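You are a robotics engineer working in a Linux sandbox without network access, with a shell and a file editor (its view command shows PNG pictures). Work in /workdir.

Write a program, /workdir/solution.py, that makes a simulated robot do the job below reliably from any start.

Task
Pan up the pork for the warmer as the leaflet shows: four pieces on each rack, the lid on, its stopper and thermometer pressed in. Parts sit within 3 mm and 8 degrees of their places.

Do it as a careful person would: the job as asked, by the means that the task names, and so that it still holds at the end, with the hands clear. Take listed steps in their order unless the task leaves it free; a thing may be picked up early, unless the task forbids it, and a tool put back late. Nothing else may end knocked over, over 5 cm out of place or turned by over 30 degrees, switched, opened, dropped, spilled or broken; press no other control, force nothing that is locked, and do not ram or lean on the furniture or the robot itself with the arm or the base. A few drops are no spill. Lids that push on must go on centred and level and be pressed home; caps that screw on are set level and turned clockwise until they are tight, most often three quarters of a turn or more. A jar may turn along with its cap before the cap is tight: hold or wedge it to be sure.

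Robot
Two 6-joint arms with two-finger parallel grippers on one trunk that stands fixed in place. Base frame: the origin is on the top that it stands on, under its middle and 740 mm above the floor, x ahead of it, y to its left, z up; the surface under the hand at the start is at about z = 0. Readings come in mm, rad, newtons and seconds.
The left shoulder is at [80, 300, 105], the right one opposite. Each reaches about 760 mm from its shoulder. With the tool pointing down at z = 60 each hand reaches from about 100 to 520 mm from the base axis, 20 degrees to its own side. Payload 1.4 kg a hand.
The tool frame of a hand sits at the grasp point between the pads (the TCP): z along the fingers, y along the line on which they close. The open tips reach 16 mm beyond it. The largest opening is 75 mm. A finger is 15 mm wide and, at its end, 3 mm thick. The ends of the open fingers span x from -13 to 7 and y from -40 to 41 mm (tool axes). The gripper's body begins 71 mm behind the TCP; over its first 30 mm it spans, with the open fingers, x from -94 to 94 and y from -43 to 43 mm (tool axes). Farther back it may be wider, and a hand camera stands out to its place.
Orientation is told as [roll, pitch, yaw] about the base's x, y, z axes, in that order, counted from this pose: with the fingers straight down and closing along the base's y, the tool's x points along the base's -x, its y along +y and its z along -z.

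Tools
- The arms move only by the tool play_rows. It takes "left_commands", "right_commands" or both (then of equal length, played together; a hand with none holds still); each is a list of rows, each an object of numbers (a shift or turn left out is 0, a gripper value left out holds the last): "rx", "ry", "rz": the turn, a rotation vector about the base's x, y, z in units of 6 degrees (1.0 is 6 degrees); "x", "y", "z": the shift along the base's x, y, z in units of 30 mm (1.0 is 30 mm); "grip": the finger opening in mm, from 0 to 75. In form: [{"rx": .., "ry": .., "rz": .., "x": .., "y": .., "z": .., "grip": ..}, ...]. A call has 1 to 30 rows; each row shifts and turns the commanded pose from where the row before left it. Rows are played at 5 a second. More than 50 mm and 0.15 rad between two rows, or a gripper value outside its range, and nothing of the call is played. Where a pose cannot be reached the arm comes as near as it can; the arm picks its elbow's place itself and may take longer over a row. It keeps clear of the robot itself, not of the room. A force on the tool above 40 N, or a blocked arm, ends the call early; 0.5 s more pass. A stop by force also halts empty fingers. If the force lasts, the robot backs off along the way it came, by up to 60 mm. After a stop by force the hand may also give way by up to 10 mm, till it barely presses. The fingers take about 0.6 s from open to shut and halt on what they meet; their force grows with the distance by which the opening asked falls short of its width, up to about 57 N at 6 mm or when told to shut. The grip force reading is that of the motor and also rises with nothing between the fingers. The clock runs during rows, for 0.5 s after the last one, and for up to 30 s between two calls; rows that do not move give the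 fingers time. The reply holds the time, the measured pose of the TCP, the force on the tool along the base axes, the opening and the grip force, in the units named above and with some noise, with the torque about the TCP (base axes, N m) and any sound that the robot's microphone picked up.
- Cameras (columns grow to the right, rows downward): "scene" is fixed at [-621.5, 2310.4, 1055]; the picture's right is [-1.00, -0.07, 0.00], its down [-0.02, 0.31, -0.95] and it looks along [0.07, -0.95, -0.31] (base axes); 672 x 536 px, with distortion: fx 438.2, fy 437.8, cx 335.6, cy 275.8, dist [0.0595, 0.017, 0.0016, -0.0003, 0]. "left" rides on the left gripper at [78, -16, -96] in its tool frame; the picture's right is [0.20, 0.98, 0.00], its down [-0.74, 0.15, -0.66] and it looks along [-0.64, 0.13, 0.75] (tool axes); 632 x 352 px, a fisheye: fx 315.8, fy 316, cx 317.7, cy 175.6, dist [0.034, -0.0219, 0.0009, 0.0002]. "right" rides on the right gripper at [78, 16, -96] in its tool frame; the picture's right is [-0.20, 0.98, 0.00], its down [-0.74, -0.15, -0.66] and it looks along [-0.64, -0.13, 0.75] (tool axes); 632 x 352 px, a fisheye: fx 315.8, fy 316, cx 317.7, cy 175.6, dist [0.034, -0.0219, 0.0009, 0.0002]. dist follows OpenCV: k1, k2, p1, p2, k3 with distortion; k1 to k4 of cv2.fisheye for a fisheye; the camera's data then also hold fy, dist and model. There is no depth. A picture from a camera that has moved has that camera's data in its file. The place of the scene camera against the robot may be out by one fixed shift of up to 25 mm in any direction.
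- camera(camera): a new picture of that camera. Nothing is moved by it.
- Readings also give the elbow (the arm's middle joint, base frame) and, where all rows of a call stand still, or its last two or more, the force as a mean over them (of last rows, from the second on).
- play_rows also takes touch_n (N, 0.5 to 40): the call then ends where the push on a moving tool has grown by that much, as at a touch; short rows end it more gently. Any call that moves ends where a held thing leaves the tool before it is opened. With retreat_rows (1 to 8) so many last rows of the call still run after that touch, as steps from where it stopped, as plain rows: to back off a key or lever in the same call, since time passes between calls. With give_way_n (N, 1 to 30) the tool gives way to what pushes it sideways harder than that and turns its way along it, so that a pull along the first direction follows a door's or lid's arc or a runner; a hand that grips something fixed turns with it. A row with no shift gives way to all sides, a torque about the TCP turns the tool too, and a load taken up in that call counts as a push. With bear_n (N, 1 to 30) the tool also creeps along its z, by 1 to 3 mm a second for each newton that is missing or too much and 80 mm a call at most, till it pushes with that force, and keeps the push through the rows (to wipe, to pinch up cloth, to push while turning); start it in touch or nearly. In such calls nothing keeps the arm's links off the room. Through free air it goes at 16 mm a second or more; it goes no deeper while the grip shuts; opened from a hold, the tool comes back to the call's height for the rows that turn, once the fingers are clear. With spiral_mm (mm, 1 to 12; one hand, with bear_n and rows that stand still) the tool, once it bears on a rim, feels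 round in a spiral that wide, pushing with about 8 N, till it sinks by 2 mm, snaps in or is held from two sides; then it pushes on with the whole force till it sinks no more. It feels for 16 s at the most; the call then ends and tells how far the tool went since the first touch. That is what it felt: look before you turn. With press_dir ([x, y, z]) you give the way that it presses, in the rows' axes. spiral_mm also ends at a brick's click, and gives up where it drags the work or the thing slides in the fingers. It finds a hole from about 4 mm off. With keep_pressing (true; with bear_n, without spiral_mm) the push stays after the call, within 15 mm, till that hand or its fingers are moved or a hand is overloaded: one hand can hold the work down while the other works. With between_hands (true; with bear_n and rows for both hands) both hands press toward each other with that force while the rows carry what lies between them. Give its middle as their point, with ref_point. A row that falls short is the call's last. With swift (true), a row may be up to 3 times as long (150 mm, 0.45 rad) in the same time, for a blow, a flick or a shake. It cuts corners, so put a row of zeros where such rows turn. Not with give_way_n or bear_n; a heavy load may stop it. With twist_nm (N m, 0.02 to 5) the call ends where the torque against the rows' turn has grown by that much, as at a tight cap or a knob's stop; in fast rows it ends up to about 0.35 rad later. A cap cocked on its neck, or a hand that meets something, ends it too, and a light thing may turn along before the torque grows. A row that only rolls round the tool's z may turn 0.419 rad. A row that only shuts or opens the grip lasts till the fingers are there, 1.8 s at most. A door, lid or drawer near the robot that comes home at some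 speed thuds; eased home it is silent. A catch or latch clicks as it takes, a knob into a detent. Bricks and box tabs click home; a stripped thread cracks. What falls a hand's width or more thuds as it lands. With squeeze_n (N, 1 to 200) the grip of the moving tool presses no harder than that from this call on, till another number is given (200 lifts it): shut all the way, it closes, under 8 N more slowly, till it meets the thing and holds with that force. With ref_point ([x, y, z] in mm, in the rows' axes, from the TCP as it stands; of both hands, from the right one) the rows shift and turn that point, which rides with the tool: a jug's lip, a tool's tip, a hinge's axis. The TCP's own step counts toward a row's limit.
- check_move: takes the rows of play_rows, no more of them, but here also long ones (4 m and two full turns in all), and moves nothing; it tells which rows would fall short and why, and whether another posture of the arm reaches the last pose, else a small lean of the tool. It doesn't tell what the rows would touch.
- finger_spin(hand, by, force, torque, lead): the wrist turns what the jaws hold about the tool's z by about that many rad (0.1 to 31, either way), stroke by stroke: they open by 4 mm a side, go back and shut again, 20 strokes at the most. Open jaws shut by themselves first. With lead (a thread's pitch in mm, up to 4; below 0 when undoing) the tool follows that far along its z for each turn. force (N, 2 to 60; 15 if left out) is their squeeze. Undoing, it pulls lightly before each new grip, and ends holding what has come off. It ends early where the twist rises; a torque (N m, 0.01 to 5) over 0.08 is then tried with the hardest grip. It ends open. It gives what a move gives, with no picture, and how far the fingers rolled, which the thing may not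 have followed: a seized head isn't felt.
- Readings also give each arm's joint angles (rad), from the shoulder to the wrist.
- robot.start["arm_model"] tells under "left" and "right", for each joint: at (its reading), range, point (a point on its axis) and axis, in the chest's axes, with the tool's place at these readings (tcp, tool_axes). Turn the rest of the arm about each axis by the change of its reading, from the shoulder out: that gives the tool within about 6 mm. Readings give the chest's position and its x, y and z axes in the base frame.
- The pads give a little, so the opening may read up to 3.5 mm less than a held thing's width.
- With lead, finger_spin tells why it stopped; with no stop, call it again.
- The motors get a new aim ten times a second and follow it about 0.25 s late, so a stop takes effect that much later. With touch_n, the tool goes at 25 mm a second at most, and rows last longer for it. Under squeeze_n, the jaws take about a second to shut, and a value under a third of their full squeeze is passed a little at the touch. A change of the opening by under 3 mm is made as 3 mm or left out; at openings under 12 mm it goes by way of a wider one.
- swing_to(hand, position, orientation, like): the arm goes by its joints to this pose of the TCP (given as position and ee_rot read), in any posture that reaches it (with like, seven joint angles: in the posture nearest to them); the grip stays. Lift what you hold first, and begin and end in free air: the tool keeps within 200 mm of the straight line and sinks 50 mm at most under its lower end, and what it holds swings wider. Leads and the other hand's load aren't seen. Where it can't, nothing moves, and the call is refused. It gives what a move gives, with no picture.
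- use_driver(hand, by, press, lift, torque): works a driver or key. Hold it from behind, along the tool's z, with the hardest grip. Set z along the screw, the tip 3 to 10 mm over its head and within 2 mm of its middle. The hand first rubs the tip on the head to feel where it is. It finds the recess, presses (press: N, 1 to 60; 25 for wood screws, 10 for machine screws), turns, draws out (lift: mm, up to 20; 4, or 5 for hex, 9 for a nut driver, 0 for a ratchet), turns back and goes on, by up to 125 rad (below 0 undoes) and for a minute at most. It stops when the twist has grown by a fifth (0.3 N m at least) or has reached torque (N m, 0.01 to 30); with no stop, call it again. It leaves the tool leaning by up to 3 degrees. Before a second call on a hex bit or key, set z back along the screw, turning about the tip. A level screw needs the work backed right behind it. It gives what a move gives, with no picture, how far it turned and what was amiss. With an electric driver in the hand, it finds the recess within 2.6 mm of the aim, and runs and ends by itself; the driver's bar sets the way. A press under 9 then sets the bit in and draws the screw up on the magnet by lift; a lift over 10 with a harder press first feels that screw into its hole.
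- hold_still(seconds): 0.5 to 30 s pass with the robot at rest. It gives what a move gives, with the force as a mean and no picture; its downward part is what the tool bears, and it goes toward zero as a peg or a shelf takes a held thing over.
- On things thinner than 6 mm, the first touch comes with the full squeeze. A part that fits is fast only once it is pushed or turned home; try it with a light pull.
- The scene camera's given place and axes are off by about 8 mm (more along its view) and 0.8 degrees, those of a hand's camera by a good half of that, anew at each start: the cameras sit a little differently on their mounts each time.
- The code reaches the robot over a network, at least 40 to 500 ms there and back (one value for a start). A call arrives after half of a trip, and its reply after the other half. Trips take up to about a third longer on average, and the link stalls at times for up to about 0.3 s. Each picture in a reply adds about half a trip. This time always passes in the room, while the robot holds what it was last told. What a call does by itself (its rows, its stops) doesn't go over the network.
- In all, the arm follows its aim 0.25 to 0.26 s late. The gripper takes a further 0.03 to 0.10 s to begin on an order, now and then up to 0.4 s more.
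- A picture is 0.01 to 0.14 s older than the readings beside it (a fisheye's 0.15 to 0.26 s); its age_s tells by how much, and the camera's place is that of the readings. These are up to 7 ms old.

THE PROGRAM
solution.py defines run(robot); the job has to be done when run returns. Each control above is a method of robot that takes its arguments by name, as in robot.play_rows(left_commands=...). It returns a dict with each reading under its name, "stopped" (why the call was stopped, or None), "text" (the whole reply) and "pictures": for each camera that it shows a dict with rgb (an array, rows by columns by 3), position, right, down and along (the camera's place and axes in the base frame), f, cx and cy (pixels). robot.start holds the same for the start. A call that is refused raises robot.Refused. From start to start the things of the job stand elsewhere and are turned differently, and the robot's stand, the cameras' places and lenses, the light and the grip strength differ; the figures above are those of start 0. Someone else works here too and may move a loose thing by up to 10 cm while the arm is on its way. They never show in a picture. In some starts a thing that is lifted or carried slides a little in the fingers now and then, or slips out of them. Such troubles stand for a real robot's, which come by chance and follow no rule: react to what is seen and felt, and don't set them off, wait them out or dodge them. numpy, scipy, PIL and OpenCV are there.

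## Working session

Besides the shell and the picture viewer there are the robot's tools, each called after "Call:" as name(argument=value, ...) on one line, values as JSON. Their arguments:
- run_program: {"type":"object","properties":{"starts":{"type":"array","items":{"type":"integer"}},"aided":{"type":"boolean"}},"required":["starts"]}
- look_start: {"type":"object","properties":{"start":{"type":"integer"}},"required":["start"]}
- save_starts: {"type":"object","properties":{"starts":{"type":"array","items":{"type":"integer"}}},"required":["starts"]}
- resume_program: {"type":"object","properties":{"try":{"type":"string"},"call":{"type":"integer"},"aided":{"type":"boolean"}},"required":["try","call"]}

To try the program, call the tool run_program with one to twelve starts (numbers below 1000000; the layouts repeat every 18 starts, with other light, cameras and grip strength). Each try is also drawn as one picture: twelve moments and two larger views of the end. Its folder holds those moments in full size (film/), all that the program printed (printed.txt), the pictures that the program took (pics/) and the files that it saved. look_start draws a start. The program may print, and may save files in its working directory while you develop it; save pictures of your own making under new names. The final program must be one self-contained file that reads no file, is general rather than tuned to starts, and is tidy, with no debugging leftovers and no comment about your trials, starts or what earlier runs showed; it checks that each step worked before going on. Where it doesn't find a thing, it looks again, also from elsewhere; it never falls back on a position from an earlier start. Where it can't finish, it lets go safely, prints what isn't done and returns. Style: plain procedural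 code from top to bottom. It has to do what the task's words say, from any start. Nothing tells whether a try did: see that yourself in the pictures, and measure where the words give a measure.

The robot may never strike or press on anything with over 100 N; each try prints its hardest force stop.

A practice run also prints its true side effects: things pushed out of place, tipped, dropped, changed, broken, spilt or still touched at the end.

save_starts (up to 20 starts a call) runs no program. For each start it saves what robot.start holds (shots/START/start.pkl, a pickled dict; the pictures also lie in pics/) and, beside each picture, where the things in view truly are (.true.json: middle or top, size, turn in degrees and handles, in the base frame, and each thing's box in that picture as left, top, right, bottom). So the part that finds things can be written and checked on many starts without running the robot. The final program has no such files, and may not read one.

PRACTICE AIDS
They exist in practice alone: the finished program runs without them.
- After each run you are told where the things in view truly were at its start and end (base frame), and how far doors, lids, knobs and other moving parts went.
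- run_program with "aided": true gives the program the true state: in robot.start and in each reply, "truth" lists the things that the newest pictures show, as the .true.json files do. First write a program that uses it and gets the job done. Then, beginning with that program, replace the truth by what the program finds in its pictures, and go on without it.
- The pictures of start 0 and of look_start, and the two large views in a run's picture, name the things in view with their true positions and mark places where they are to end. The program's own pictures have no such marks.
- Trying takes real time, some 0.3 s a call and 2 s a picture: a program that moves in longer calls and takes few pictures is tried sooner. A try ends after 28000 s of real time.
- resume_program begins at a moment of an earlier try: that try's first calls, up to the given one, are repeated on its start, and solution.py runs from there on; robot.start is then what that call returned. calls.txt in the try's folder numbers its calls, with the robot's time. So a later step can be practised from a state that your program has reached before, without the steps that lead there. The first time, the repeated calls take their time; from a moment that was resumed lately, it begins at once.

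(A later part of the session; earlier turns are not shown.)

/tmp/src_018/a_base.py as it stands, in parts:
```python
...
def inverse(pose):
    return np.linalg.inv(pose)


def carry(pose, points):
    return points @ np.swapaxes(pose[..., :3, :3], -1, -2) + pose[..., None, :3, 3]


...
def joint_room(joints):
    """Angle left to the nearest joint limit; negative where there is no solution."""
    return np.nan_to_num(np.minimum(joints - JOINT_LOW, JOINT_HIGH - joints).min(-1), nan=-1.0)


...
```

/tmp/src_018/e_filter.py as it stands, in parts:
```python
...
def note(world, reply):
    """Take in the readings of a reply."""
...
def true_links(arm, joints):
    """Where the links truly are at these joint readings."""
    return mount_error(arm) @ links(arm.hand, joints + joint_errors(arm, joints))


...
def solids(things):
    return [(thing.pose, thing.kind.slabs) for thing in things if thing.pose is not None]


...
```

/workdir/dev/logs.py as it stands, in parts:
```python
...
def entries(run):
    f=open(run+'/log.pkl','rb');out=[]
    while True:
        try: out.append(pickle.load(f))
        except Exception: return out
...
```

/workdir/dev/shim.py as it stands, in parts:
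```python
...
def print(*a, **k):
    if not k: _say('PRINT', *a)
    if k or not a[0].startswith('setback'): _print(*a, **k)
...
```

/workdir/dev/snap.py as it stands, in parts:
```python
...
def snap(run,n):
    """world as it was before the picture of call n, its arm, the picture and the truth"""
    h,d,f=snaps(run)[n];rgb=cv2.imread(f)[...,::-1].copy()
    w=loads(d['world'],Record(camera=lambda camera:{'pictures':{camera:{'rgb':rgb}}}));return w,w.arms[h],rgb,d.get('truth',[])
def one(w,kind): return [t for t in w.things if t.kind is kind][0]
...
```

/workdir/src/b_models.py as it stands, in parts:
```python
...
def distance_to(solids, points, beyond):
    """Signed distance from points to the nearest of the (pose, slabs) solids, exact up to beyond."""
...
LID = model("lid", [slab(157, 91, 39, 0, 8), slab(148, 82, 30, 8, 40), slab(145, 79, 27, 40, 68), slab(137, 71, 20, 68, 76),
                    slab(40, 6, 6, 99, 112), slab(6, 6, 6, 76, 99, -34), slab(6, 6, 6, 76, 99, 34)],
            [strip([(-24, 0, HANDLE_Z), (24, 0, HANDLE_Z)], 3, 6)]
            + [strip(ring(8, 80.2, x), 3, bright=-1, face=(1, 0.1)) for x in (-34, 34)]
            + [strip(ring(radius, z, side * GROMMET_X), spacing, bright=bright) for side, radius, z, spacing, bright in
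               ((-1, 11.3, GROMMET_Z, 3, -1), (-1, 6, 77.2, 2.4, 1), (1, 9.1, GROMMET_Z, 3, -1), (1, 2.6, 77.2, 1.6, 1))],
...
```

```bash
cd /workdir; cat dev/shim.py; cat dev/snap.py dev/k1.py dev/f.sh dev/sum.py dev/ed.py; ls runs
```

```text
# ---- development shim
import pickle as _pk, time as _tm, io as _io, os as _os, traceback as _tb
_RESUME = None
_MODE = None
_CAP = 1500
_KINDS = {k.name: k for k in WANTED}
_NAME = {'pan': 'small roaster pan', 'low rack': 'low pan rack', 'tall rack': 'tall pan rack', 'lid': 'domed pan lid', 'grate': 'cooling grate', 'pork': 'pork piece', 'stopper': 'vent stopper', 'thermometer': 'pan thermometer', 'leaflet': 'leaflet'}
class _P(_pk.Pickler):
    def persistent_id(s, o):
        if o is Record: return 'Record'
        if isinstance(o, _Proxy): return 'robot'
        if isinstance(o, Record) and hasattr(o, 'slabs'): return o.name
def _dumps(w):
    b = _io.BytesIO(); _P(b).dump(w); return b.getvalue()
def _loads(b, robot=None):
    u = _pk.Unpickler(_io.BytesIO(b)); u.persistent_load = lambda k: Record if k == 'Record' else robot if k == 'robot' else _KINDS[k]; return u.load()
_D = Record(world=None, robot=None, out=None, clock=0)
def _say(*a):
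    if _D.out: print(f'[{_D.robot.n} {_D.clock:.0f}s]', *a, file=_D.out, flush=True)
class _Proxy:
    def __init__(s, robot):
        s._r = robot; s.start = robot.start; s.Refused = robot.Refused; s.n = 0; s.truth = []; s.all = []
        s.f = open('log.pkl', 'wb'); s._put('start', {}, robot.start)
    def _put(s, name, args, r):
        d = {k: v for k, v in r.items() if k != 'pictures'}
        d['pictures'] = {h: {k: v for k, v in p.items() if k != 'rgb'} for h, p in r.get('pictures', {}).items()}
        if name == 'camera' and _D.world is not None and hasattr(_D.world, 'table'): d['world'] = _dumps(_D.world)
        if name == 'camera': s.truth = r.get('truth', []); s.all = s.truth + s.all
        _D.clock = r.get('clock', _D.clock); s.last = d
        _pk.dump((s.n, name, args, d), s.f); s.f.flush()
    def __getattr__(s, name):
        def call(**k):
            s.n += 1
            if _D.clock > _CAP: _say('CAP'); _print('dev cap'); raise SystemExit
            try: r = getattr(s._r, name)(**k)
            except s.Refused as e:
                _say('REFUSED', name, e); raise
            s._put(name, k, r)
            if r.get('stopped') or 'out of reach' in r.get('text', '') or 'heard' in r.get('text', ''): _say('  TEXT', r.get('stopped'), '|', [l for l in r['text'].split('\n') if not l.startswith(('left_', 'right_', 'chest', 'clock', 'left joints', 'right joints', 'stopped'))], [r[h + '_wrist_force'] for h in SIDE if h + '_commands' in k])
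            return r
        return call
def _true(w, t, pool=None):
    c = middle(t.kind, w.gauge @ t.pose)
    us = [u for u in (pool or _D.robot.truth) if u['name'] == _NAME.get(t.kind.name)]
    return min(us, key=lambda u: length(c - u['centre'])) if us else None
def _err(w, t, pool=None):
    u = _true(w, t, pool)
    if u is None: return 'no truth'
    p = w.gauge @ t.pose; e = middle(t.kind, p) - u['centre']; dy = ((heading(p) / DEG - u['yaw'] + 90) % 180 - 90) * (t.kind.period > 0)
    return f"err {(turn(2, -heading(p))[:3, :3] @ e).round(1)} yaw {dy:.1f} tilt {np.arccos(min(p[2, 2], 1)) / DEG:.0f}/{u['tilt']}"
def _true_misfit(w, t):
    u, v = _true(w, t), _true(w, t.place.parent, _D.robot.all)
    if u is None or v is None: return ''
    y = heading(w.gauge @ t.place.parent.pose); y += ((v['yaw'] * DEG - y + np.pi / 2) % np.pi - np.pi / 2) * (abs((v['yaw'] * DEG - y + np.pi / 2) % np.pi - np.pi / 2) > .7 * DEG)
    rel = turn(2, -y)[:3, :3] @ (np.array(u['centre']) - v['centre'])
    return f"TRUE off {(rel[:2] - t.place.offset[:2, 3]).round(1)} z {u['foot_top_z']} yaw {(u['yaw'] - (y + heading(t.place.offset)) / DEG + 90) % 180 - 90:.0f} tilt {u['tilt']}"
def _wrap(name):
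    def deco(f):
        g = globals()[name]; globals()[name] = lambda *a, **k: f(g, *a, **k)
    return deco
@_wrap('new_world')
def _(g, robot):
    _D.world = g(robot); _D.world.gauge = np.eye(4)
    if _RESUME:
        f = open(_RESUME[0] + '/log.pkl', 'rb')
        while True:
            n, name, a, d = _pk.load(f)
            if n > _RESUME[1]: break
            if 'world' in d: b = d['world']
            if n == _RESUME[1]: break
        _D.world = _loads(b, robot)
        _D.world.clock = 0
        for t in _D.world.things: vars(t).setdefault('handled', False)
        if 'left_position' in robot.start: note(_D.world, robot.start)
    return _D.world
@_wrap('steps_of_the_leaflet')
def _(g, w):
    if hasattr(w, 'steps'): return w.steps
    return g(w)[4:] if _MODE in ('lid', 'drop') else g(w)
@_wrap('survey')
def _(g, w):
    if _RESUME: return
    g(w); A, B = [], []
    for t in w.things:
        if t.pose is not None and t.kind in (PAN, GRATE, LOW_RACK, TALL_RACK, LID) and _true(w, t, _D.robot.all): A.append(t.pose[:2, 3]); B.append(_true(w, t, _D.robot.all)['centre'][:2])
    if len(A) > 2:
        A = np.array(A); B = np.array(B); a = A - A.mean(0); b = B - B.mean(0)
        w.gauge = shift(*B.mean(0)) @ turn(2, np.arctan2((a[:, 0] * b[:, 1] - a[:, 1] * b[:, 0]).sum(), (a * b).sum())) @ shift(*-A.mean(0))
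    _say('SURVEY cpu %.0f' % _tm.process_time(), [t.kind.name for t in missing(w)])
    for t in w.things:
        if t.pose is not None: _say('   ', t.kind.name, t.pose[:3, 3].round(), round(heading(t.pose) / DEG), _err(w, t, _D.robot.all))
@_wrap('attempt')
def _(g, w, p):
    T = p.thing.pose @ p.grasp; u = _true(w, p.thing, _D.robot.all)
    _say('PLAN', p.arm.hand, p.thing.kind.name, w.things.index(p.thing), p.thing.pose[:3, 3].round(), '->', pose_of(p.place)[:3, 3].round(), ('TIP%+d' % (p.roll / DEG) if p.roll else '' if p.place.parent else 'RELAY'), 'cost %.1f lean %.0f tilt %.0f' % (p.cost, np.arccos(-T[2, 2]) / DEG, np.arcsin(T[2, 1]) / DEG), 'true', u and u['tilt'], 'cpu %.0f' % _tm.process_time())
    return g(w, p)
@_wrap('clearing')
def _(g, w, t):
    r = g(w, t); _say('CLEARING', t.kind.name, len(r)); return r
@_wrap('note_pinch')
def _(g, arm, t):
    b = roll_odds(t); g(arm, t); _say('  PINCH', arm.opening, (100 * b).round().astype(int), (100 * roll_odds(t)).round().astype(int))
_fits = []
@_wrap('examine')
def _(g, w, v, t, *a):
    f = g(w, v, t, *a); _fits.append((t, f)); return f
@_wrap('refit_grip')
def _(g, w, v, t):
    before = t.grip; r = g(w, v, t); d = difference(t.grip, before); _say('  held', r, d[:3].round(1), (d[3:] / DEG).round(1), _err(w, t)); return r
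@_wrap('track_grip')
def _(g, v, t):
    r = g(v, t); d = difference(t.grip @ inverse(t.first_grip), np.eye(4)); _say('  track', r, d[[0, 2]].round(1), round(d[4] / DEG), _err(_D.world, t)); return r
@_wrap('note_mottle')
def _(g, w, arm, t):
    r = g(w, arm, t); _say('  mottle', r, len(t.marks), _err(w, t)); return r
@_wrap('press')
def _(g, w, arm, *a):
    t = arm.held; p = t.pose; n = _D.robot.n; r = g(w, arm, *a); _say('PRESS', r, 'calls', _D.robot.n - n, 'from z %.1f' % p[2, 3], 'moved', (t.pose - p)[:3, 3].round(1)); return r
@_wrap('follow')
def _(g, w, v, t):
    b = t.pose; r = g(w, v, t); _say('  FOLLOW', t.kind.name, w.things.index(t), r, (t.pose - b)[:3, 3].round(1), _err(w, t)); return r
@_wrap('look')
def _(g, w, arm, wanted=None):
    _fits.clear(); v = g(w, arm, wanted)
    _say('  look', ' '.join(f"{t.kind.name[:3]}{'' if f.good else '!'}:{f.share:.1f}/{f.score:.2f}/{f.surprise:.0f}" for t, f in _fits if f.share > .15), '|', wanted and f'{wanted.kind.name} {wanted.seen} {_err(w, wanted)}')
    return v
@_wrap('settle')
def _(g, w, arm, tool, *a):
    e0 = difference(tool_pose(arm), tool); n = _D.robot.n; r = g(w, arm, tool, *a); e = difference(tool_pose(arm), tool)
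    _say('  settle', _D.robot.n - n, '' if r else 'BLOCKED', e0[:3].round(1), e[:3].round(1), '%.1f deg' % (length(e[3:]) / DEG), _D.robot.last.get(arm.hand + '_wrist_force')); return r
@_wrap('grip')
def _(g, w, arm, *a):
    g(w, arm, *a); _say('  grip', a, arm.opening, _D.robot.last[arm.hand + '_grip_force'])
@_wrap('release')
def _(g, w, arm, *a):
    t = arm.held; g(w, arm, *a)
    if t.place: _say('PLACED', t.kind.name, (misfit(t) / [1, 1, DEG]).round(1), _true_misfit(w, t))
@_wrap('inspect')
def _(g, w, t):
    b = _err(w, t, _D.robot.all[:0]); g(w, t)
    if t.pose is not None: _say('INSPECT', t.kind.name, w.things.index(t), b, '=>', _err(w, t), *(((misfit(t) / [1, 1, DEG]).round(1), _true_misfit(w, t)) if t.place else ()))
@_wrap('measure_pork')
def _(g, w, v, t):
    r = g(w, v, t); _say('  MEASURE', (inverse(t.pose) @ v.camera)[:3, 3].round(), (100 * roll_odds(t)).round().astype(int)); return r
@_wrap('find_hole')
def _(g, w, arm, place):
    t = arm.held; n = _D.robot.n; g(w, arm, place); _say('HOLE', t.kind.name, 'calls', _D.robot.n - n, 'h %.1f' % (t.pose[2, 3] - pose_of(place)[2, 3]))
@_wrap('choose_rest')
def _(g, w, views, t):
    r = g(w, views, t); _say('  REST', t.kind.name, _err(w, t)); return r
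@_wrap('choose_lid_heading')
def _(g, w, seat):
    g(w, seat); _say('HEADING', round(heading(seat.offset) / DEG), 'cpu %.0f' % _tm.process_time())
@_wrap('set_down')
def _(g, w, plan, close_by):
    t = plan.thing
    if _MODE == 'drop' and t.kind.press and not hasattr(t, '_dropped'):
        t._dropped = True; arm = plan.arm
        travel(w, arm, joints_for(arm, shift(*w.random.uniform(-50, 50, 2), 20) @ tool_pose(arm)))
        _say('DROP', t.kind.name); grip(w, arm, plan.family.width + 10); grip(w, arm, 0)
    return g(w, plan, close_by)
@_wrap('recover')
def _(g, *a):
    _say('RECOVER', _tb.format_exc().strip().split('\n')[-1]); return g(*a)
@_wrap('best_twin')
def _(g, v, k, p, h):
    r = g(v, k, p, h)
    if _D.world and hasattr(_D.world, 'table') and not np.allclose(r[0], np.eye(4)): _say('  TWIN', k.name, r[0][:2, 3], round(r[1].score, 2))
    return r
_print = print
def print(*a, **k):
    if not k: _say('PRINT', *a)
    if k or not a[0].startswith('setback'): _print(*a, **k)
_run = run
def run(robot):
    np.set_printoptions(precision=2, suppress=True, linewidth=200)
    t = _tm.time(); _D.robot = _Proxy(robot); _D.out = open('dev.txt', 'w')
    try: _run(_D.robot)
    except SystemExit: pass
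    except BaseException: _say(_tb.format_exc()); raise
    _say('END real %.0f s, cpu %.0f s' % (_tm.time() - t, _tm.process_time()))
from lib import *
import io
_KINDS={k.name:k for k in WANTED}
NAME={'pan':'small roaster pan','low rack':'low pan rack','tall rack':'tall pan rack','lid':'domed pan lid','grate':'cooling grate','pork':'pork piece','stopper':'vent stopper','thermometer':'pan thermometer','leaflet':'leaflet'}
def loads(b,robot=None):
    u=pickle.Unpickler(io.BytesIO(b));u.persistent_load=lambda k:Record if k=='Record' else robot if k=='robot' else _KINDS[k];return u.load()
_R={}
def snaps(run):
    if run not in _R:
        L=[e for e in entries('/workdir/runs/'+run) if e[1]=='camera' and e[2]['camera']!='scene'];files=pics('/workdir/runs/'+run)
        files=files[len(files)-len(L):]
        _R[run]={n:(a['camera'],d,f) for (n,_,a,d),f in zip(L,files) if 'world' in d}
    return _R[run]
def snap(run,n):
    """world as it was before the picture of call n, its arm, the picture and the truth"""
    h,d,f=snaps(run)[n];rgb=cv2.imread(f)[...,::-1].copy()
    w=loads(d['world'],Record(camera=lambda camera:{'pictures':{camera:{'rgb':rgb}}}));return w,w.arms[h],rgb,d.get('truth',[])
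def one(w,kind): return [t for t in w.things if t.kind is kind][0]
def true_of(w,t,T):
    us=[u for u in T if u['name']==NAME.get(t.kind.name)];c=middle(t.kind,w.gauge@t.pose)
    return min(us,key=lambda u:length(c-u['centre'])) if us else None
def label(im,s): cv2.putText(im,str(s),(5,im.shape[0]-8),0,.7,(0,255,255),2);return im
if __name__=='__main__':
    import sys
    kinds=[_KINDS[k.replace('_',' ')] for k in sys.argv[1].split(',')];ims=[]
    for a in sys.argv[2:]:
        if 'start' in a: run=a;continue
        w,arm,rgb,T=snap(run,int(a));v=look(w,arm);aim(w,v);sets=[]
        for t in w.things:
            if t.kind in kinds and t.pose is not None:
                f=fit(v,t.kind,t.pose,np.diag([.3,.3,.3,.002,.002,.002])**2,blinds(w,t))
                if hasattr(f,'edges'): sets.append((f.edges,f.found))
        ims.append(label(show(rgb,sets,v.camera,1.5),a))
    grid(ims,2)
# planning only, on surveyed layouts
from snap import *
import lib,time,sys
W=pickle.load(open('/workdir/dev/lay.pkl','rb'))
START=pickle.load(open('/workdir/shots/0/start.pkl','rb'))
def layout(s):
    w=new_world(Record(start=START));A,T=W[s]
    for h,a in w.arms.items(): a.errors,a.camera=A[h];a.joints=PARKED.copy()
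    for name,pose in T: add_thing(w,_K[name]).pose=pose
    note_table(w);w.steps=steps_of_the_leaflet(w)
    for t in w.things: t.checked=True
    return w
_K={k.name:k for k in WANTED}
def lean(T): return round(np.arccos(-T[2,2])/DEG)
def go(w,a,q,op):
    p=route(w,a,q,op);a.joints=q;return len(p)-2
def do(w,p):
    a=p.arm;t=p.thing;o=other_arm(w,a);go(w,o,PARKED,75);T=t.pose@p.grasp
    v1=go(w,a,joints_for(a,T@BACKED_OFF),p.family.opening);a.held=t;t.grip=inverse(p.grasp);a.joints=joints_for(a,p.lift@T);a.opening=p.family.width
    g=access(w,a,t,pose_of(p.place),Record(poses=p.grasp[None],opening=p.family.opening,width=p.family.width,leeway=4),p.place.rise);P=pose_of(p.place)@g.turns[0];T2=P@p.grasp
    v2=go(w,a,joints_for(a,g.lifts[0]@T2),0);a.held=None;t.pose=P;a.joints=joints_for(a,T2@BACKED_OFF);a.opening=p.family.opening
    if p.place.parent: t.place=p.place
    return f"{t.kind.name[:2]}{'' if p.place.parent else '*'}{a.hand[0].upper()}{lean(T)}/{round(np.arcsin(p.grasp[2,1])/DEG)}({p.cost:.1f}){'v'*v1}{'w'*v2}"
def simulate(s,first=0,upto=7,quiet=False):
    w=layout(s);t0=time.time();out=[]
    for number,places in enumerate(w.steps[:upto]):
        k=places[0].kind;t1=time.time()
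        if number<first:
            for p in places: t=loose(w,k)[0];t.place=p;t.pose=pose_of(p)
            continue
        if k is LID: choose_lid_heading(w,places[0])
        for _ in range(14):
            todo=[p for p in places if not any(t.place is p for t in w.things)]
            if not todo: break
            things=loose(w,k)
            try:
                p=next((p for p in ways_forward(w,things,todo) if np.isfinite(p.cost)),NO_PLAN)
                if p is NO_PLAN: p=cheapest(p for t in things for p in clearing(w,t));out.append('CLEAR')
                if p is NO_PLAN: raise Setback('no plan')
                out.append(do(w,p))
            except Setback as e:
                out.append(f'FAIL {k.name}: {e}')
                for a in w.arms.values(): a.held=None;a.joints=PARKED.copy()
                things[0].place=todo[0];things[0].pose=pose_of(todo[0])
        if time.time()-t1>15: out.append(f'[{time.time()-t1:.0f}s]')
    if not quiet: print(s,s%18,round(time.time()-t0),' '.join(out),flush=True)
    return w
if __name__=='__main__':
    for s in sys.argv[2:]: simulate(int(s),int(sys.argv[1]))
#!/bin/bash
# f.sh run lo hi [width]
awk -v a=$2 -v b=$3 '{n=substr($1,2)+0; if(n>=a&&n<=b)print}' /workdir/runs/$1/dev.txt | cut -c1-${4:-200}
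# sum.py prefix : one line per try
import sys,glob,re,collections
for p in sorted(glob.glob(f'/workdir/runs/{sys.argv[1]}_*'),key=lambda p:int(p.split('start')[1])):
    L=open(p+'/dev.txt').read().split('\n');last={};c=collections.Counter()
    for l in L:
        m=re.search(r'INSPECT (.*?) (\d+) .*TRUE off \[\s*(\S+)\s+(\S+?)\s*\] z \[(.*?)\] yaw (\S+) tilt (\S+)',l)
        if m: last[int(m[2])]=(m[1],(float(m[3])**2+float(m[4])**2)**.5,abs(int(m[6])),int(m[7]))
        if '] PLAN' in l: c['tip' if 'TIP' in l else 'relay' if 'RELAY' in l else 'plan']+=1
        if 'PRINT' in l: c['set']+=1
        if 'left the tool' in l and 'TEXT' in l: c['drop']+=1
    pk=[v for v in last.values() if v[0]=='pork']
    print(p.split('/')[-1][4:],dict(c),'| pork',' '.join('%.1f'%v[1]+('/y%d'%v[2] if v[2]>4 else '')+('/T%d'%v[3] if v[3]>4 else '') for v in pk),'|',' '.join('%s %.1f'%(v[0][:3],v[1])+('/T%d'%v[3] if v[3]>3 else '') for v in last.values() if v[0]!='pork'),'|',[l for l in L if 'END' in l][-1:][0][1:].replace('END real','') if any('END' in l for l in L) else 'no end')
def sub(f,*pairs):
    f=f if '/' in f else '/workdir/src/'+f
    s=open(f).read()
    for a,b in pairs:
        assert s.count(a)==1,(f,a,s.count(a))
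        s=s.replace(a,b)
    open(f,'w').write(s)
def between(f,a,b,new):
    f=f if '/' in f else '/workdir/src/'+f
    s=open(f).read();i=s.index(a);j=s.index(b,i) if b else len(s)
    open(f,'w').write(s[:i]+new+s[j:])
002_start4
003_start4
004_start11
004_start4
005_start4
006_start0
006_start1
006_start12
006_start14
006_start16
006_start17
006_start2
006_start3
006_start5
006_start6
006_start7
006_start9
007_start15
007_start4
007_start9
008_start13
008_start2
008_start4
008_start9
009_start0
009_start1
009_start10
009_start11
009_start13
009_start14
009_start15
009_start2
009_start3
009_start4
009_start5
009_start8
010_start0
010_start1
010_start10
010_start13
010_start15
010_start16
010_start3
010_start4
010_start5
010_start7
011_start0
012_start0
013_start0
014_start18
014_start22
014_start29
014_start31
015_start19
015_start20
015_start21
015_start23
015_start24
015_start25
015_start26
015_start27
015_start28
015_start30
015_start32
015_start34
016_start36
016_start37
016_start40
016_start41
016_start42
016_start43
016_start44
016_start45
016_start46
016_start48
016_start49
016_start52
017_start22
017_start37
017_start39
017_start43
017_start44
017_start45
017_start48
017_start53
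018_start36
018_start39
018_start42
018_start43
019_start39
020_start37
020_start40
020_start44
020_start48
```

```bash
cd /workdir; dev/f.sh 020_start48 70 92 260; echo ----; dev/f.sh 020_start48 215 240 220; echo ---; dev/f.sh 020_start48 315 360 200 | uniq -f2 -c | head -50; echo; dev/f.sh 020_start40 80 95 220; cat dev/lib.py | head -40
```

```text
[71 165s]   look sto:1.0/0.96/2 hol:0.5/0.78/5 | stopper True err [ 1.6 -0.2  0.5] yaw 0.0 tilt 1/0
[73 167s]   look sto:0.7/0.89/1 hol:0.5/0.74/3 | stopper True err [ 1.6 -0.2  0.3] yaw 0.0 tilt 1/0
[73 167s]   REST stopper err [ 1.8 -0.2  0.2] yaw 0.0 tilt 1/0
[73 167s] INSPECT stopper 15 err [ 1.  -0.3  0.7] yaw 0.0 tilt 1/0 => err [ 1.8 -0.2  0.2] yaw 0.0 tilt 1/0
[73 167s] PLAN left stopper 15 [583.  21.   1.] -> [487. 148.   0.] RELAY cost 8.9 lean 44 tilt -1 true 0 cpu 75
[75 175s]   look gra:0.5/0.82/2 sto:0.7/0.78/2 the:0.4/0.41/4 hol:0.8/0.86/4 | stopper True err [ 1.6  0.8 -0. ] yaw 0.0 tilt 1/0
[77 180s]   TEXT stopped in row 7 (left hand): the arm was blocked (upper arm on something outside); the commanded pose is now the measured one | ['the left upper arm leant on something, up to 42 N', 'hardest press of base, trunk or arm so far: 42 N', 'stops s
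[77 180s] PRINT setback: the left arm was stopped: stopped in row 7 (left hand): the arm was blocked (upper arm on something outside); the commanded pose is now the measured one
[77 180s] RECOVER <run_path>.Setback: the left arm was stopped: stopped in row 7 (left hand): the arm was blocked (upper arm on something outside); the commanded pose is now the measured one
[78 181s]   grip (26,) 25.7 0.0
[80 183s]   look sto:1.0/0.96/1 the!:1.0/0.33/9 hol:1.0/0.81/1 | stopper True err [ 0.9 -0.5  0.3] yaw 0.0 tilt 1/0
[82 186s]   look sto:0.9/0.94/0 the:0.5/0.56/5 hol:0.4/0.67/2 | stopper True err [ 1.5 -0.7  1.2] yaw 0.0 tilt 1/0
[82 186s]   REST stopper err [ 1.5 -0.6  1.2] yaw 0.0 tilt 1/0
[82 186s] INSPECT stopper 15 err [ 1.6  0.8 -0. ] yaw 0.0 tilt 1/0 => err [ 1.5 -0.6  1.2] yaw 0.0 tilt 1/0
[82 186s] PLAN left stopper 15 [583.  21.   2.] -> [287. 335. 126.]  cost 8.5 lean 33 tilt 1 true 0 cpu 78
[84 191s]   look sto:0.7/0.85/1 the:1.0/0.71/2 hol:1.0/0.66/13 | stopper True err [ 1.6 -0.4  0.6] yaw 0.0 tilt 1/0
[87 196s]   look sto:0.5/0.86/3 the:0.8/0.79/3 hol:1.0/0.65/17 | None
[89 198s]   settle 2  [-0.9 -1.7  3.2] [-0.1 -1.6  0.4] 0.3 deg [1.0, -1.0, 1.0]
[90 200s]   grip (0, 200) 15.2 52.3
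----
[216 419s]   FOLLOW thermometer 16 False [0. 0. 0.] err [ 0.9 -1.2  0.3] yaw -0.0 tilt 2/0
[216 419s]   look the!:1.0/0.10/11 hol:0.3/0.73/1 | thermometer False err [ 0.9 -1.2  0.3] yaw -0.0 tilt 2/0
[218 421s]   look gra:0.2/0.82/2 the:1.0/0.47/5 hol:0.7/0.77/6 | thermometer True err [ 1.  -0.9  0.3] yaw -0.0 tilt 1/0
[220 423s]   look gra:0.2/0.87/5 the:1.0/0.55/2 hol:0.6/0.75/4 | thermometer True err [ 1.4 -1.   0.4] yaw -0.0 tilt 1/0
[220 423s]   REST thermometer err [ 1.5 -0.9  0.4] yaw -0.0 tilt 1/0
[220 423s] INSPECT thermometer 16 err [ 0.9 -1.2  0.3] yaw -0.0 tilt 2/0 => err [ 1.5 -0.9  0.4] yaw -0.0 tilt 1/0
[220 423s] PLAN right thermometer 16 [621. -72.   0.] -> [262. 191. 113.]  cost 1.8 lean 40 tilt -1 true 0 cpu 92
[222 430s]   look the:1.0/0.76/7 hol:0.7/0.69/10 | thermometer True err [0.9 0.  0.5] yaw -0.0 tilt 1/0
[225 434s]   look the:1.0/0.58/5 hol:0.6/0.81/14 | None
[226 436s]   settle 1  [-0.7  1.9  2.2] [-0.4  1.1 -0.6] 0.3 deg [-1.1, -0.4, -0.8]
[227 437s]   grip (0, 200) 40.3 52.3
[229 440s] PRINT setback: out of the right arm's reach
[229 440s] RECOVER <run_path>.Setback: out of the right arm's reach
[231 442s]   settle 1  [ 0.  0. 12.] [ 0.1 -0.2 -1.1] 0.2 deg [0.8, -0.2, -0.7]
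[232 444s]   settle 1  [ 0.  0. 12.] [0.2 0.  1.1] 0.0 deg [2.5, 1.3, 0.2]
[233 445s]   settle 1  [ 0.  0. 12.] [ 0.1 -0.1 -0.3] 0.1 deg [-0.5, -0.6, -0.2]
[234 446s]   settle 1  [ 0.  0. 12.] [2.2 0.7 5.7] 0.8 deg [1.3, 0.4, 1.9]
[236 448s]   settle 2 BLOCKED [ 0.  0. 12.] [ 6.   2.2 11.5] 1.9 deg [-0.1, -0.2, -0.4]
[237 450s]   grip (58,) 58.4 0.0
---
      1 [317 763s]   settle 4  [-1.2  1.3 -0.1] [-0.6  0.7 -0.4] 0.1 deg [0.4, -0.2, -0.4]
      1 [318 764s]   grip (0, 200) 40.3 52.5
      1 [322 770s]   held True [-0.2 -0.7 -0.2] [ 0.7 -0.9  0.7] err [ 3.3  0.9 -0.8] yaw 0.0 tilt 58/55
      1 [322 770s]   look pan:0.2/0.42/9 | None
      1 [323 772s]   settle 1  [ 2.4 -3.6  5.1] [0.5 0.8 1.6] 0.5 deg [-1.2, -1.4, -0.7]
      1 [323 772s] PRINT setback: out of the right arm's reach
      1 [326 775s]   held True [-0.4 -0.1 -0.1] [ 0.1 -0.6  0.1] err [ 0.3  1.1 -2.4] yaw 0.0 tilt 56/54
      1 [326 775s]   look  | None
      1 [327 776s]   settle 1  [-3.4  4.3 -1.2] [ 0.1 -1.5 -4.3] 0.4 deg [-0.2, 0.8, -0.5]
      1 [327 776s] PRINT setback: out of the right arm's reach
     25 [328 778s] PRINT setback: the thermometer can't be set down as it is held
      1 [355 810s]   held True [2.7 0.8 0.6] [-0.9  4.3 -0.8] err [-3.8  1.5 -2.9] yaw 0.0 tilt 53/54
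      1 [355 810s]   look pan:0.2/0.41/7 | None
      1 [357 813s]   settle 2 BLOCKED [ 2.8 -0.   6.7] [ -8.8  -0.6 -24.9] 3.5 deg [-3.5, -3.2, -0.6]
      1 [359 815s]   held True [-0.1 -0.1 -0.1] [ 0.1 -0.1  0.3] err [ 2.4 -0.9 -2.2] yaw 0.0 tilt 56/57
      1 [359 815s]   look pan:0.2/0.85/4 | None

[80 194s]   look sto:1.0/0.84/1 | stopper True err [0.3 0.5 1.3] yaw -0.0 tilt 2/0
[80 194s]   REST stopper err [0.2 0.4 1.4] yaw -0.0 tilt 2/0
[80 194s] INSPECT stopper 15 err [0.5 0.8 1.1] yaw -0.0 tilt 2/0 => err [0.2 0.4 1.4] yaw -0.0 tilt 2/0
[80 194s] PLAN left stopper 15 [608.  24.   2.] -> [321. 337. 126.]  cost 2.6 lean 41 tilt 1 true 0 cpu 68
[82 200s]   look sto:1.0/0.89/1 the:1.0/0.57/4 hol:0.7/0.63/10 | stopper True err [0.3 0.8 0.9] yaw -0.0 tilt 1/0
[85 205s]   look sto:1.0/0.87/2 the:1.0/0.57/2 hol:0.4/0.91/10 | None
[87 208s]   settle 2  [ 0.7  1.3 -0.3] [0.6 1.1 0.4] 0.2 deg [-0.1, 0.1, 1.2]
[88 209s]   grip (0, 200) 15.6 55.4
[90 213s] PRINT setback: out of the left arm's reach
[90 213s] RECOVER <run_path>.Setback: out of the left arm's reach
[92 215s]   settle 1  [ 0.  0. 12.] [ 1.  -0.3  1.6] 0.2 deg [-0.4, 0.2, -0.8]
[93 217s]   settle 1  [ 0.  0. 12.] [-1.1  0.6 -2.1] 0.3 deg [-2.5, 1.8, -0.6]
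[94 218s]   settle 1  [ 0.  0. 12.] [0.1 0.1 2.3] 0.1 deg [0.7, -0.2, -0.3]
[95 220s]   settle 1  [ 0.  0. 12.] [ 1.5 -0.7  3.6] 0.6 deg [0.2, 0.6, 0.6]
import glob as _g
for _f in sorted(_g.glob('/workdir/src/[a-y]_*.py')): exec(compile(open(_f).read(),_f,'exec'))
from logs import *
def show(rgb,sets,camera,sc=2,gamma=.6):
    im=cv2.resize((255*(rgb[...,::-1]/255)**gamma).astype(np.uint8),None,fx=sc,fy=sc,interpolation=cv2.INTER_CUBIC)
    for P,good in sets:
        for u,g in zip(project(carry(inverse(camera),P[:,:3])),np.broadcast_to(good,len(P))):
            cv2.circle(im,tuple(np.round(((u+.5)*sc-.5)*8).astype(int).tolist()),8,(0,255,0) if g>.4 else (255,0,255),-1,cv2.LINE_AA,3)
    return im
def grey(rgb): return cv2.GaussianBlur(np.log(rgb.astype(np.float32).mean(2)+12),(0,0),.7)
def bundle(items,build,G,sig,iters=(2.,1.5,1.,.8,.7),prior=None,verbose=True):
    """items: records with view,pose,spread,key; refine shape parameters G with a free pose per item"""
    keys=[k for k in G if sig.get(k,sig.get('*'))];G=dict(G);G0=dict(G);S=np.array([sig.get(k,sig.get('*')) for k in keys])
    for it in items: it.pose0=it.pose.copy()
    for width in iters:
        H=np.diag(1/S**2.);g=-np.array([G[k]-G0[k] for k in keys])/S**2.;back=[];sc=[];cache={}
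        for it in items:
            if it.key not in cache:
                E0=build(G,it.key);D=[]
                for k in keys:
                    E=build({**G,k:G[k]+1e-3},it.key);D.append((E[:,:3]-E0[:,:3])/1e-3 if len(E)==len(E0) else E0[:,:3]*0)
                cache[it.key]=E0,np.array(D)
            E0,D=cache[it.key];E=edges_of(Record(edges=E0,bodies=[]),it.pose,it.view.camera);seen=in_sight(it.view,E,getattr(it,'screens',()))
            if seen.sum()<12: continue
            st,J=profiles(it.view,E[seen],it.pose[:3,3],np.ceil(3*width));off,wt=peaks(st)
            b=wt*np.exp(-.5*(off/width)**2);tot=b.sum(1);tr=tot/(tot+.15);y=(b*off).sum(1)/(tot+1e-9);it.edges=E[seen];it.found=b.max(1);it.seen=seen;sc.append(it.found.mean())
            K=np.einsum('kni,ni->nk',D[:,seen]@it.pose[:3,:3].T,J[:,:3]);F=np.linalg.inv(it.spread)
            A=np.linalg.inv(F+J.T@(J*tr[:,None]));B=J.T@(K*tr[:,None]);a=J.T@(tr*y)-F@difference(it.pose,it.pose0)
            H+=K.T@(K*tr[:,None])-B.T@A@B;g+=K.T@(tr*y)-B.T@A@a;back.append((it,A,B,a))
        d=np.linalg.solve(H,g)*1.3
        for k,v in zip(keys,d): G[k]+=v
        for it,A,B,a in back: it.pose=nudge(it.pose,A@(a*1.3-B@d))
        if verbose: print(width,np.mean(sc).round(3),end='; ')
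    print({k:round(float(G[k]),2) for k in G});return G
```

```bash
cd /workdir; cat dev/logs.py; cat > dev/u1.py <<'E'
from snap import *
np.set_printoptions(precision=2,suppress=True,linewidth=200)
run='020_start48'
w,a,rgb,T=snap(run,75)
for n,name,args,d in entries('/workdir/runs/'+run):
    if n in (75,76,77):
        note(w,d);fr=true_links(a,a.joints);lid=one(w,LID)
        zs=np.arange(0,270,20.)
        P=carry(fr[1],np.c_[0*zs,0*zs,zs])
        print(n,a.joints,'\n',distance_to(solids([lid]),P,80).round(0),'\n',carry(inverse(lid.pose),P)[[5,7,9,11]])
        print(d['text'][-400:] if n==77 else '')
for run,c,ns in (('020_start48',225,(227,228,229)),('020_start40',85,(88,89,90)),('020_start48',322,(322,323))):
    w,a,rgb,T=snap(run,c)
    for n,name,args,d in entries('/workdir/runs/'+run):
        if n in ns: note(w,d);print(run,n,a.joints,joint_room(a.joints))
E
OMP_NUM_THREADS=1 python3 dev/u1.py; grep -l "leant on" runs/*/dev.txt; grep -h "leant on" runs/*/dev.txt | cut -c1-250
```

```text
import pickle,glob,numpy as np,cv2,os,json
np.set_printoptions(precision=2,suppress=True,linewidth=200)
def entries(run):
    f=open(run+'/log.pkl','rb');out=[]
    while True:
        try: out.append(pickle.load(f))
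        except Exception: return out
def shots(run):
    """camera shots of a logged run: dicts with hand, joints, opening, rgb, truth"""
    out=[];L=entries(run);files=pics(run);k=0
    for n,name,args,d in L:
        if 'left_position' in d: prev=d
        if name=='camera':
            h=args['camera']
            if h=='scene': continue
            out.append(dict(hand=h,joints=np.delete(prev[h+'_joint angles'],2),opening=prev[h+'_grip_width'],rgb=cv2.imread(files[k])[...,::-1].copy(),truth=d.get('truth',[]),n=n,file=files[k],prev=prev));k+=1
    return out
def truth(run):
    """union of all true things seen early in the run"""
    T=[]
    for n,name,args,d in entries(run):
        for t in d.get('truth',[]):
            if not any(t['name']==u['name'] and (t['name']!='pork piece' or np.hypot(*(np.array(t['centre'][:2])-u['centre'][:2]))<25) for u in T): T.append(t)
    return T
def grid(ims,cols,out='v/a.jpg',q=92):
    H=max(i.shape[0] for i in ims);W=max(i.shape[1] for i in ims)
    ims=[cv2.copyMakeBorder(i,0,H-i.shape[0],0,W-i.shape[1],0) for i in ims]
    while len(ims)%cols: ims.append(np.zeros_like(ims[0]))
    cv2.imwrite(out,np.vstack([np.hstack(ims[i:i+cols]) for i in range(0,len(ims),cols)]),[1,q])
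def pics(run): return sorted((f for f in glob.glob(run+'/pics/*t.png') if '/000_' not in f),key=lambda f:int(os.path.basename(f).split('_')[0]))
runs/020_start48/dev.txt
[77 180s]   TEXT stopped in row 7 (left hand): the arm was blocked (upper arm on something outside); the commanded pose is now the measured one | ['the left upper arm leant on something, up to 42 N', 'hardest press of base, trunk or arm so far: 42 N'Traceback (most recent call last):
  File "/workdir/dev/u1.py", line 7, in <module>
    note(w,d);fr=true_links(a,a.joints);lid=one(w,LID)
    ~~~~^^^^^
  File "/workdir/src/e_filter.py", line 25, in note
    world.clock = reply["clock"]
                  ~~~~~^^^^^^^^^
KeyError: 'clock'
```

```bash
cd /workdir; sed -i "s/if n in (75,76,77):/if n in (74,76,77):/; s/if n in ns: note/if n in ns and 'left_position' in d: note/" dev/u1.py; OMP_NUM_THREADS=1 python3 dev/u1.py
```

```text
74 [0.21 1.11 0.52 1.29 0.83 1.81] 
 [81. 81. 80. 62. 47. 37. 31. 35. 44. 32. 28. 35. 46. 62.] 
 [[  -3.55 -105.09   93.53]
 [  -2.05  -69.26  111.26]
 [  -0.56  -33.44  128.98]
 [   0.93    2.39  146.71]]

76 [0.21 1.11 0.67 1.13 0.84 1.85] 
 [81. 81. 80. 63. 47. 37. 32. 36. 45. 33. 29. 36. 47. 62.] 
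 [[  -3.88 -105.3    93.97]
 [  -2.5   -69.55  111.88]
 [  -1.12  -33.81  129.78]
 [   0.27    1.94  147.68]]

77 [0.21 1.1  0.69 1.06 0.83 1.9 ] 
 [81. 81. 80. 63. 48. 38. 32. 37. 46. 34. 30. 37. 48. 63.] 
 [[  -3.34 -105.58   94.5 ]
 [  -1.78  -69.95  112.61]
 [  -0.22  -34.32  130.72]
 [   1.34    1.31  148.84]]
eft joints allow a turn about the tool's z of: [0.175, 0.0]
the left upper arm leant on something, up to 42 N
chest position: [-0.0, 0.0, 105.0]
chest axes: [[1.0, 0.0, 0.0], [0.0, 1.0, 0.0], [0.0, 0.0, 1.0]]
hardest press of base, trunk or arm so far: 42 N
stops so far: 1
stopped in row 7 (left hand): the arm was blocked (upper arm on something outside); the commanded pose is now the measured one
020_start48 227 [ 0.34  0.9   0.95  0.63  1.36 -0.28] 0.5549999999999999
020_start48 228 [ 0.34  0.9   0.95  0.63  1.36 -0.28] 0.5549999999999999
020_start48 229 [ 0.34  0.92  0.77  0.82  1.36 -0.28] 0.366
020_start40 88 [ 0.46  0.98  0.87  0.61  1.57 -0.08] 0.46599999999999997
020_start40 89 [ 0.46  0.99  0.86  0.62  1.57 -0.08] 0.45899999999999996
020_start40 90 [ 0.46  1.01  0.63  0.82  1.57 -0.08] 0.23399999999999999
020_start48 323 [ 0.92  0.99  0.66  0.81  1.7  -0.29] 0.256
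```

```bash
cd /workdir; cp -r src /tmp/src_020; grep -h -A6 "PLAN.* rack" runs/01[567]*/dev.txt | grep "grip (0" | awk '{print $6}' | sort -n | tr '\n' ' '; echo; grep -h "HOLE\|missed its hole" runs/01[5-9]*/dev.txt runs/020*/dev.txt | awk '{printf "%s ", ($3=="HOLE")? $6 : "MISS"}'; echo; grep -h "grip (0" runs/01[5-9]*/dev.txt runs/020*/dev.txt | awk '$6<1.5{print $6}' | tr '\n' ' '
```

```text
3.4 3.5 3.5 3.5 3.5 3.5 3.5 3.5 3.5 3.6 3.6 3.6 3.6 3.6 3.6 3.6 3.6 3.6 3.6 3.6 3.6 3.6 3.7 3.7 3.7 
MISS MISS MISS MISS 7 6 4 MISS 4 1 9 9 2 6 2 3 4 8 2 
```

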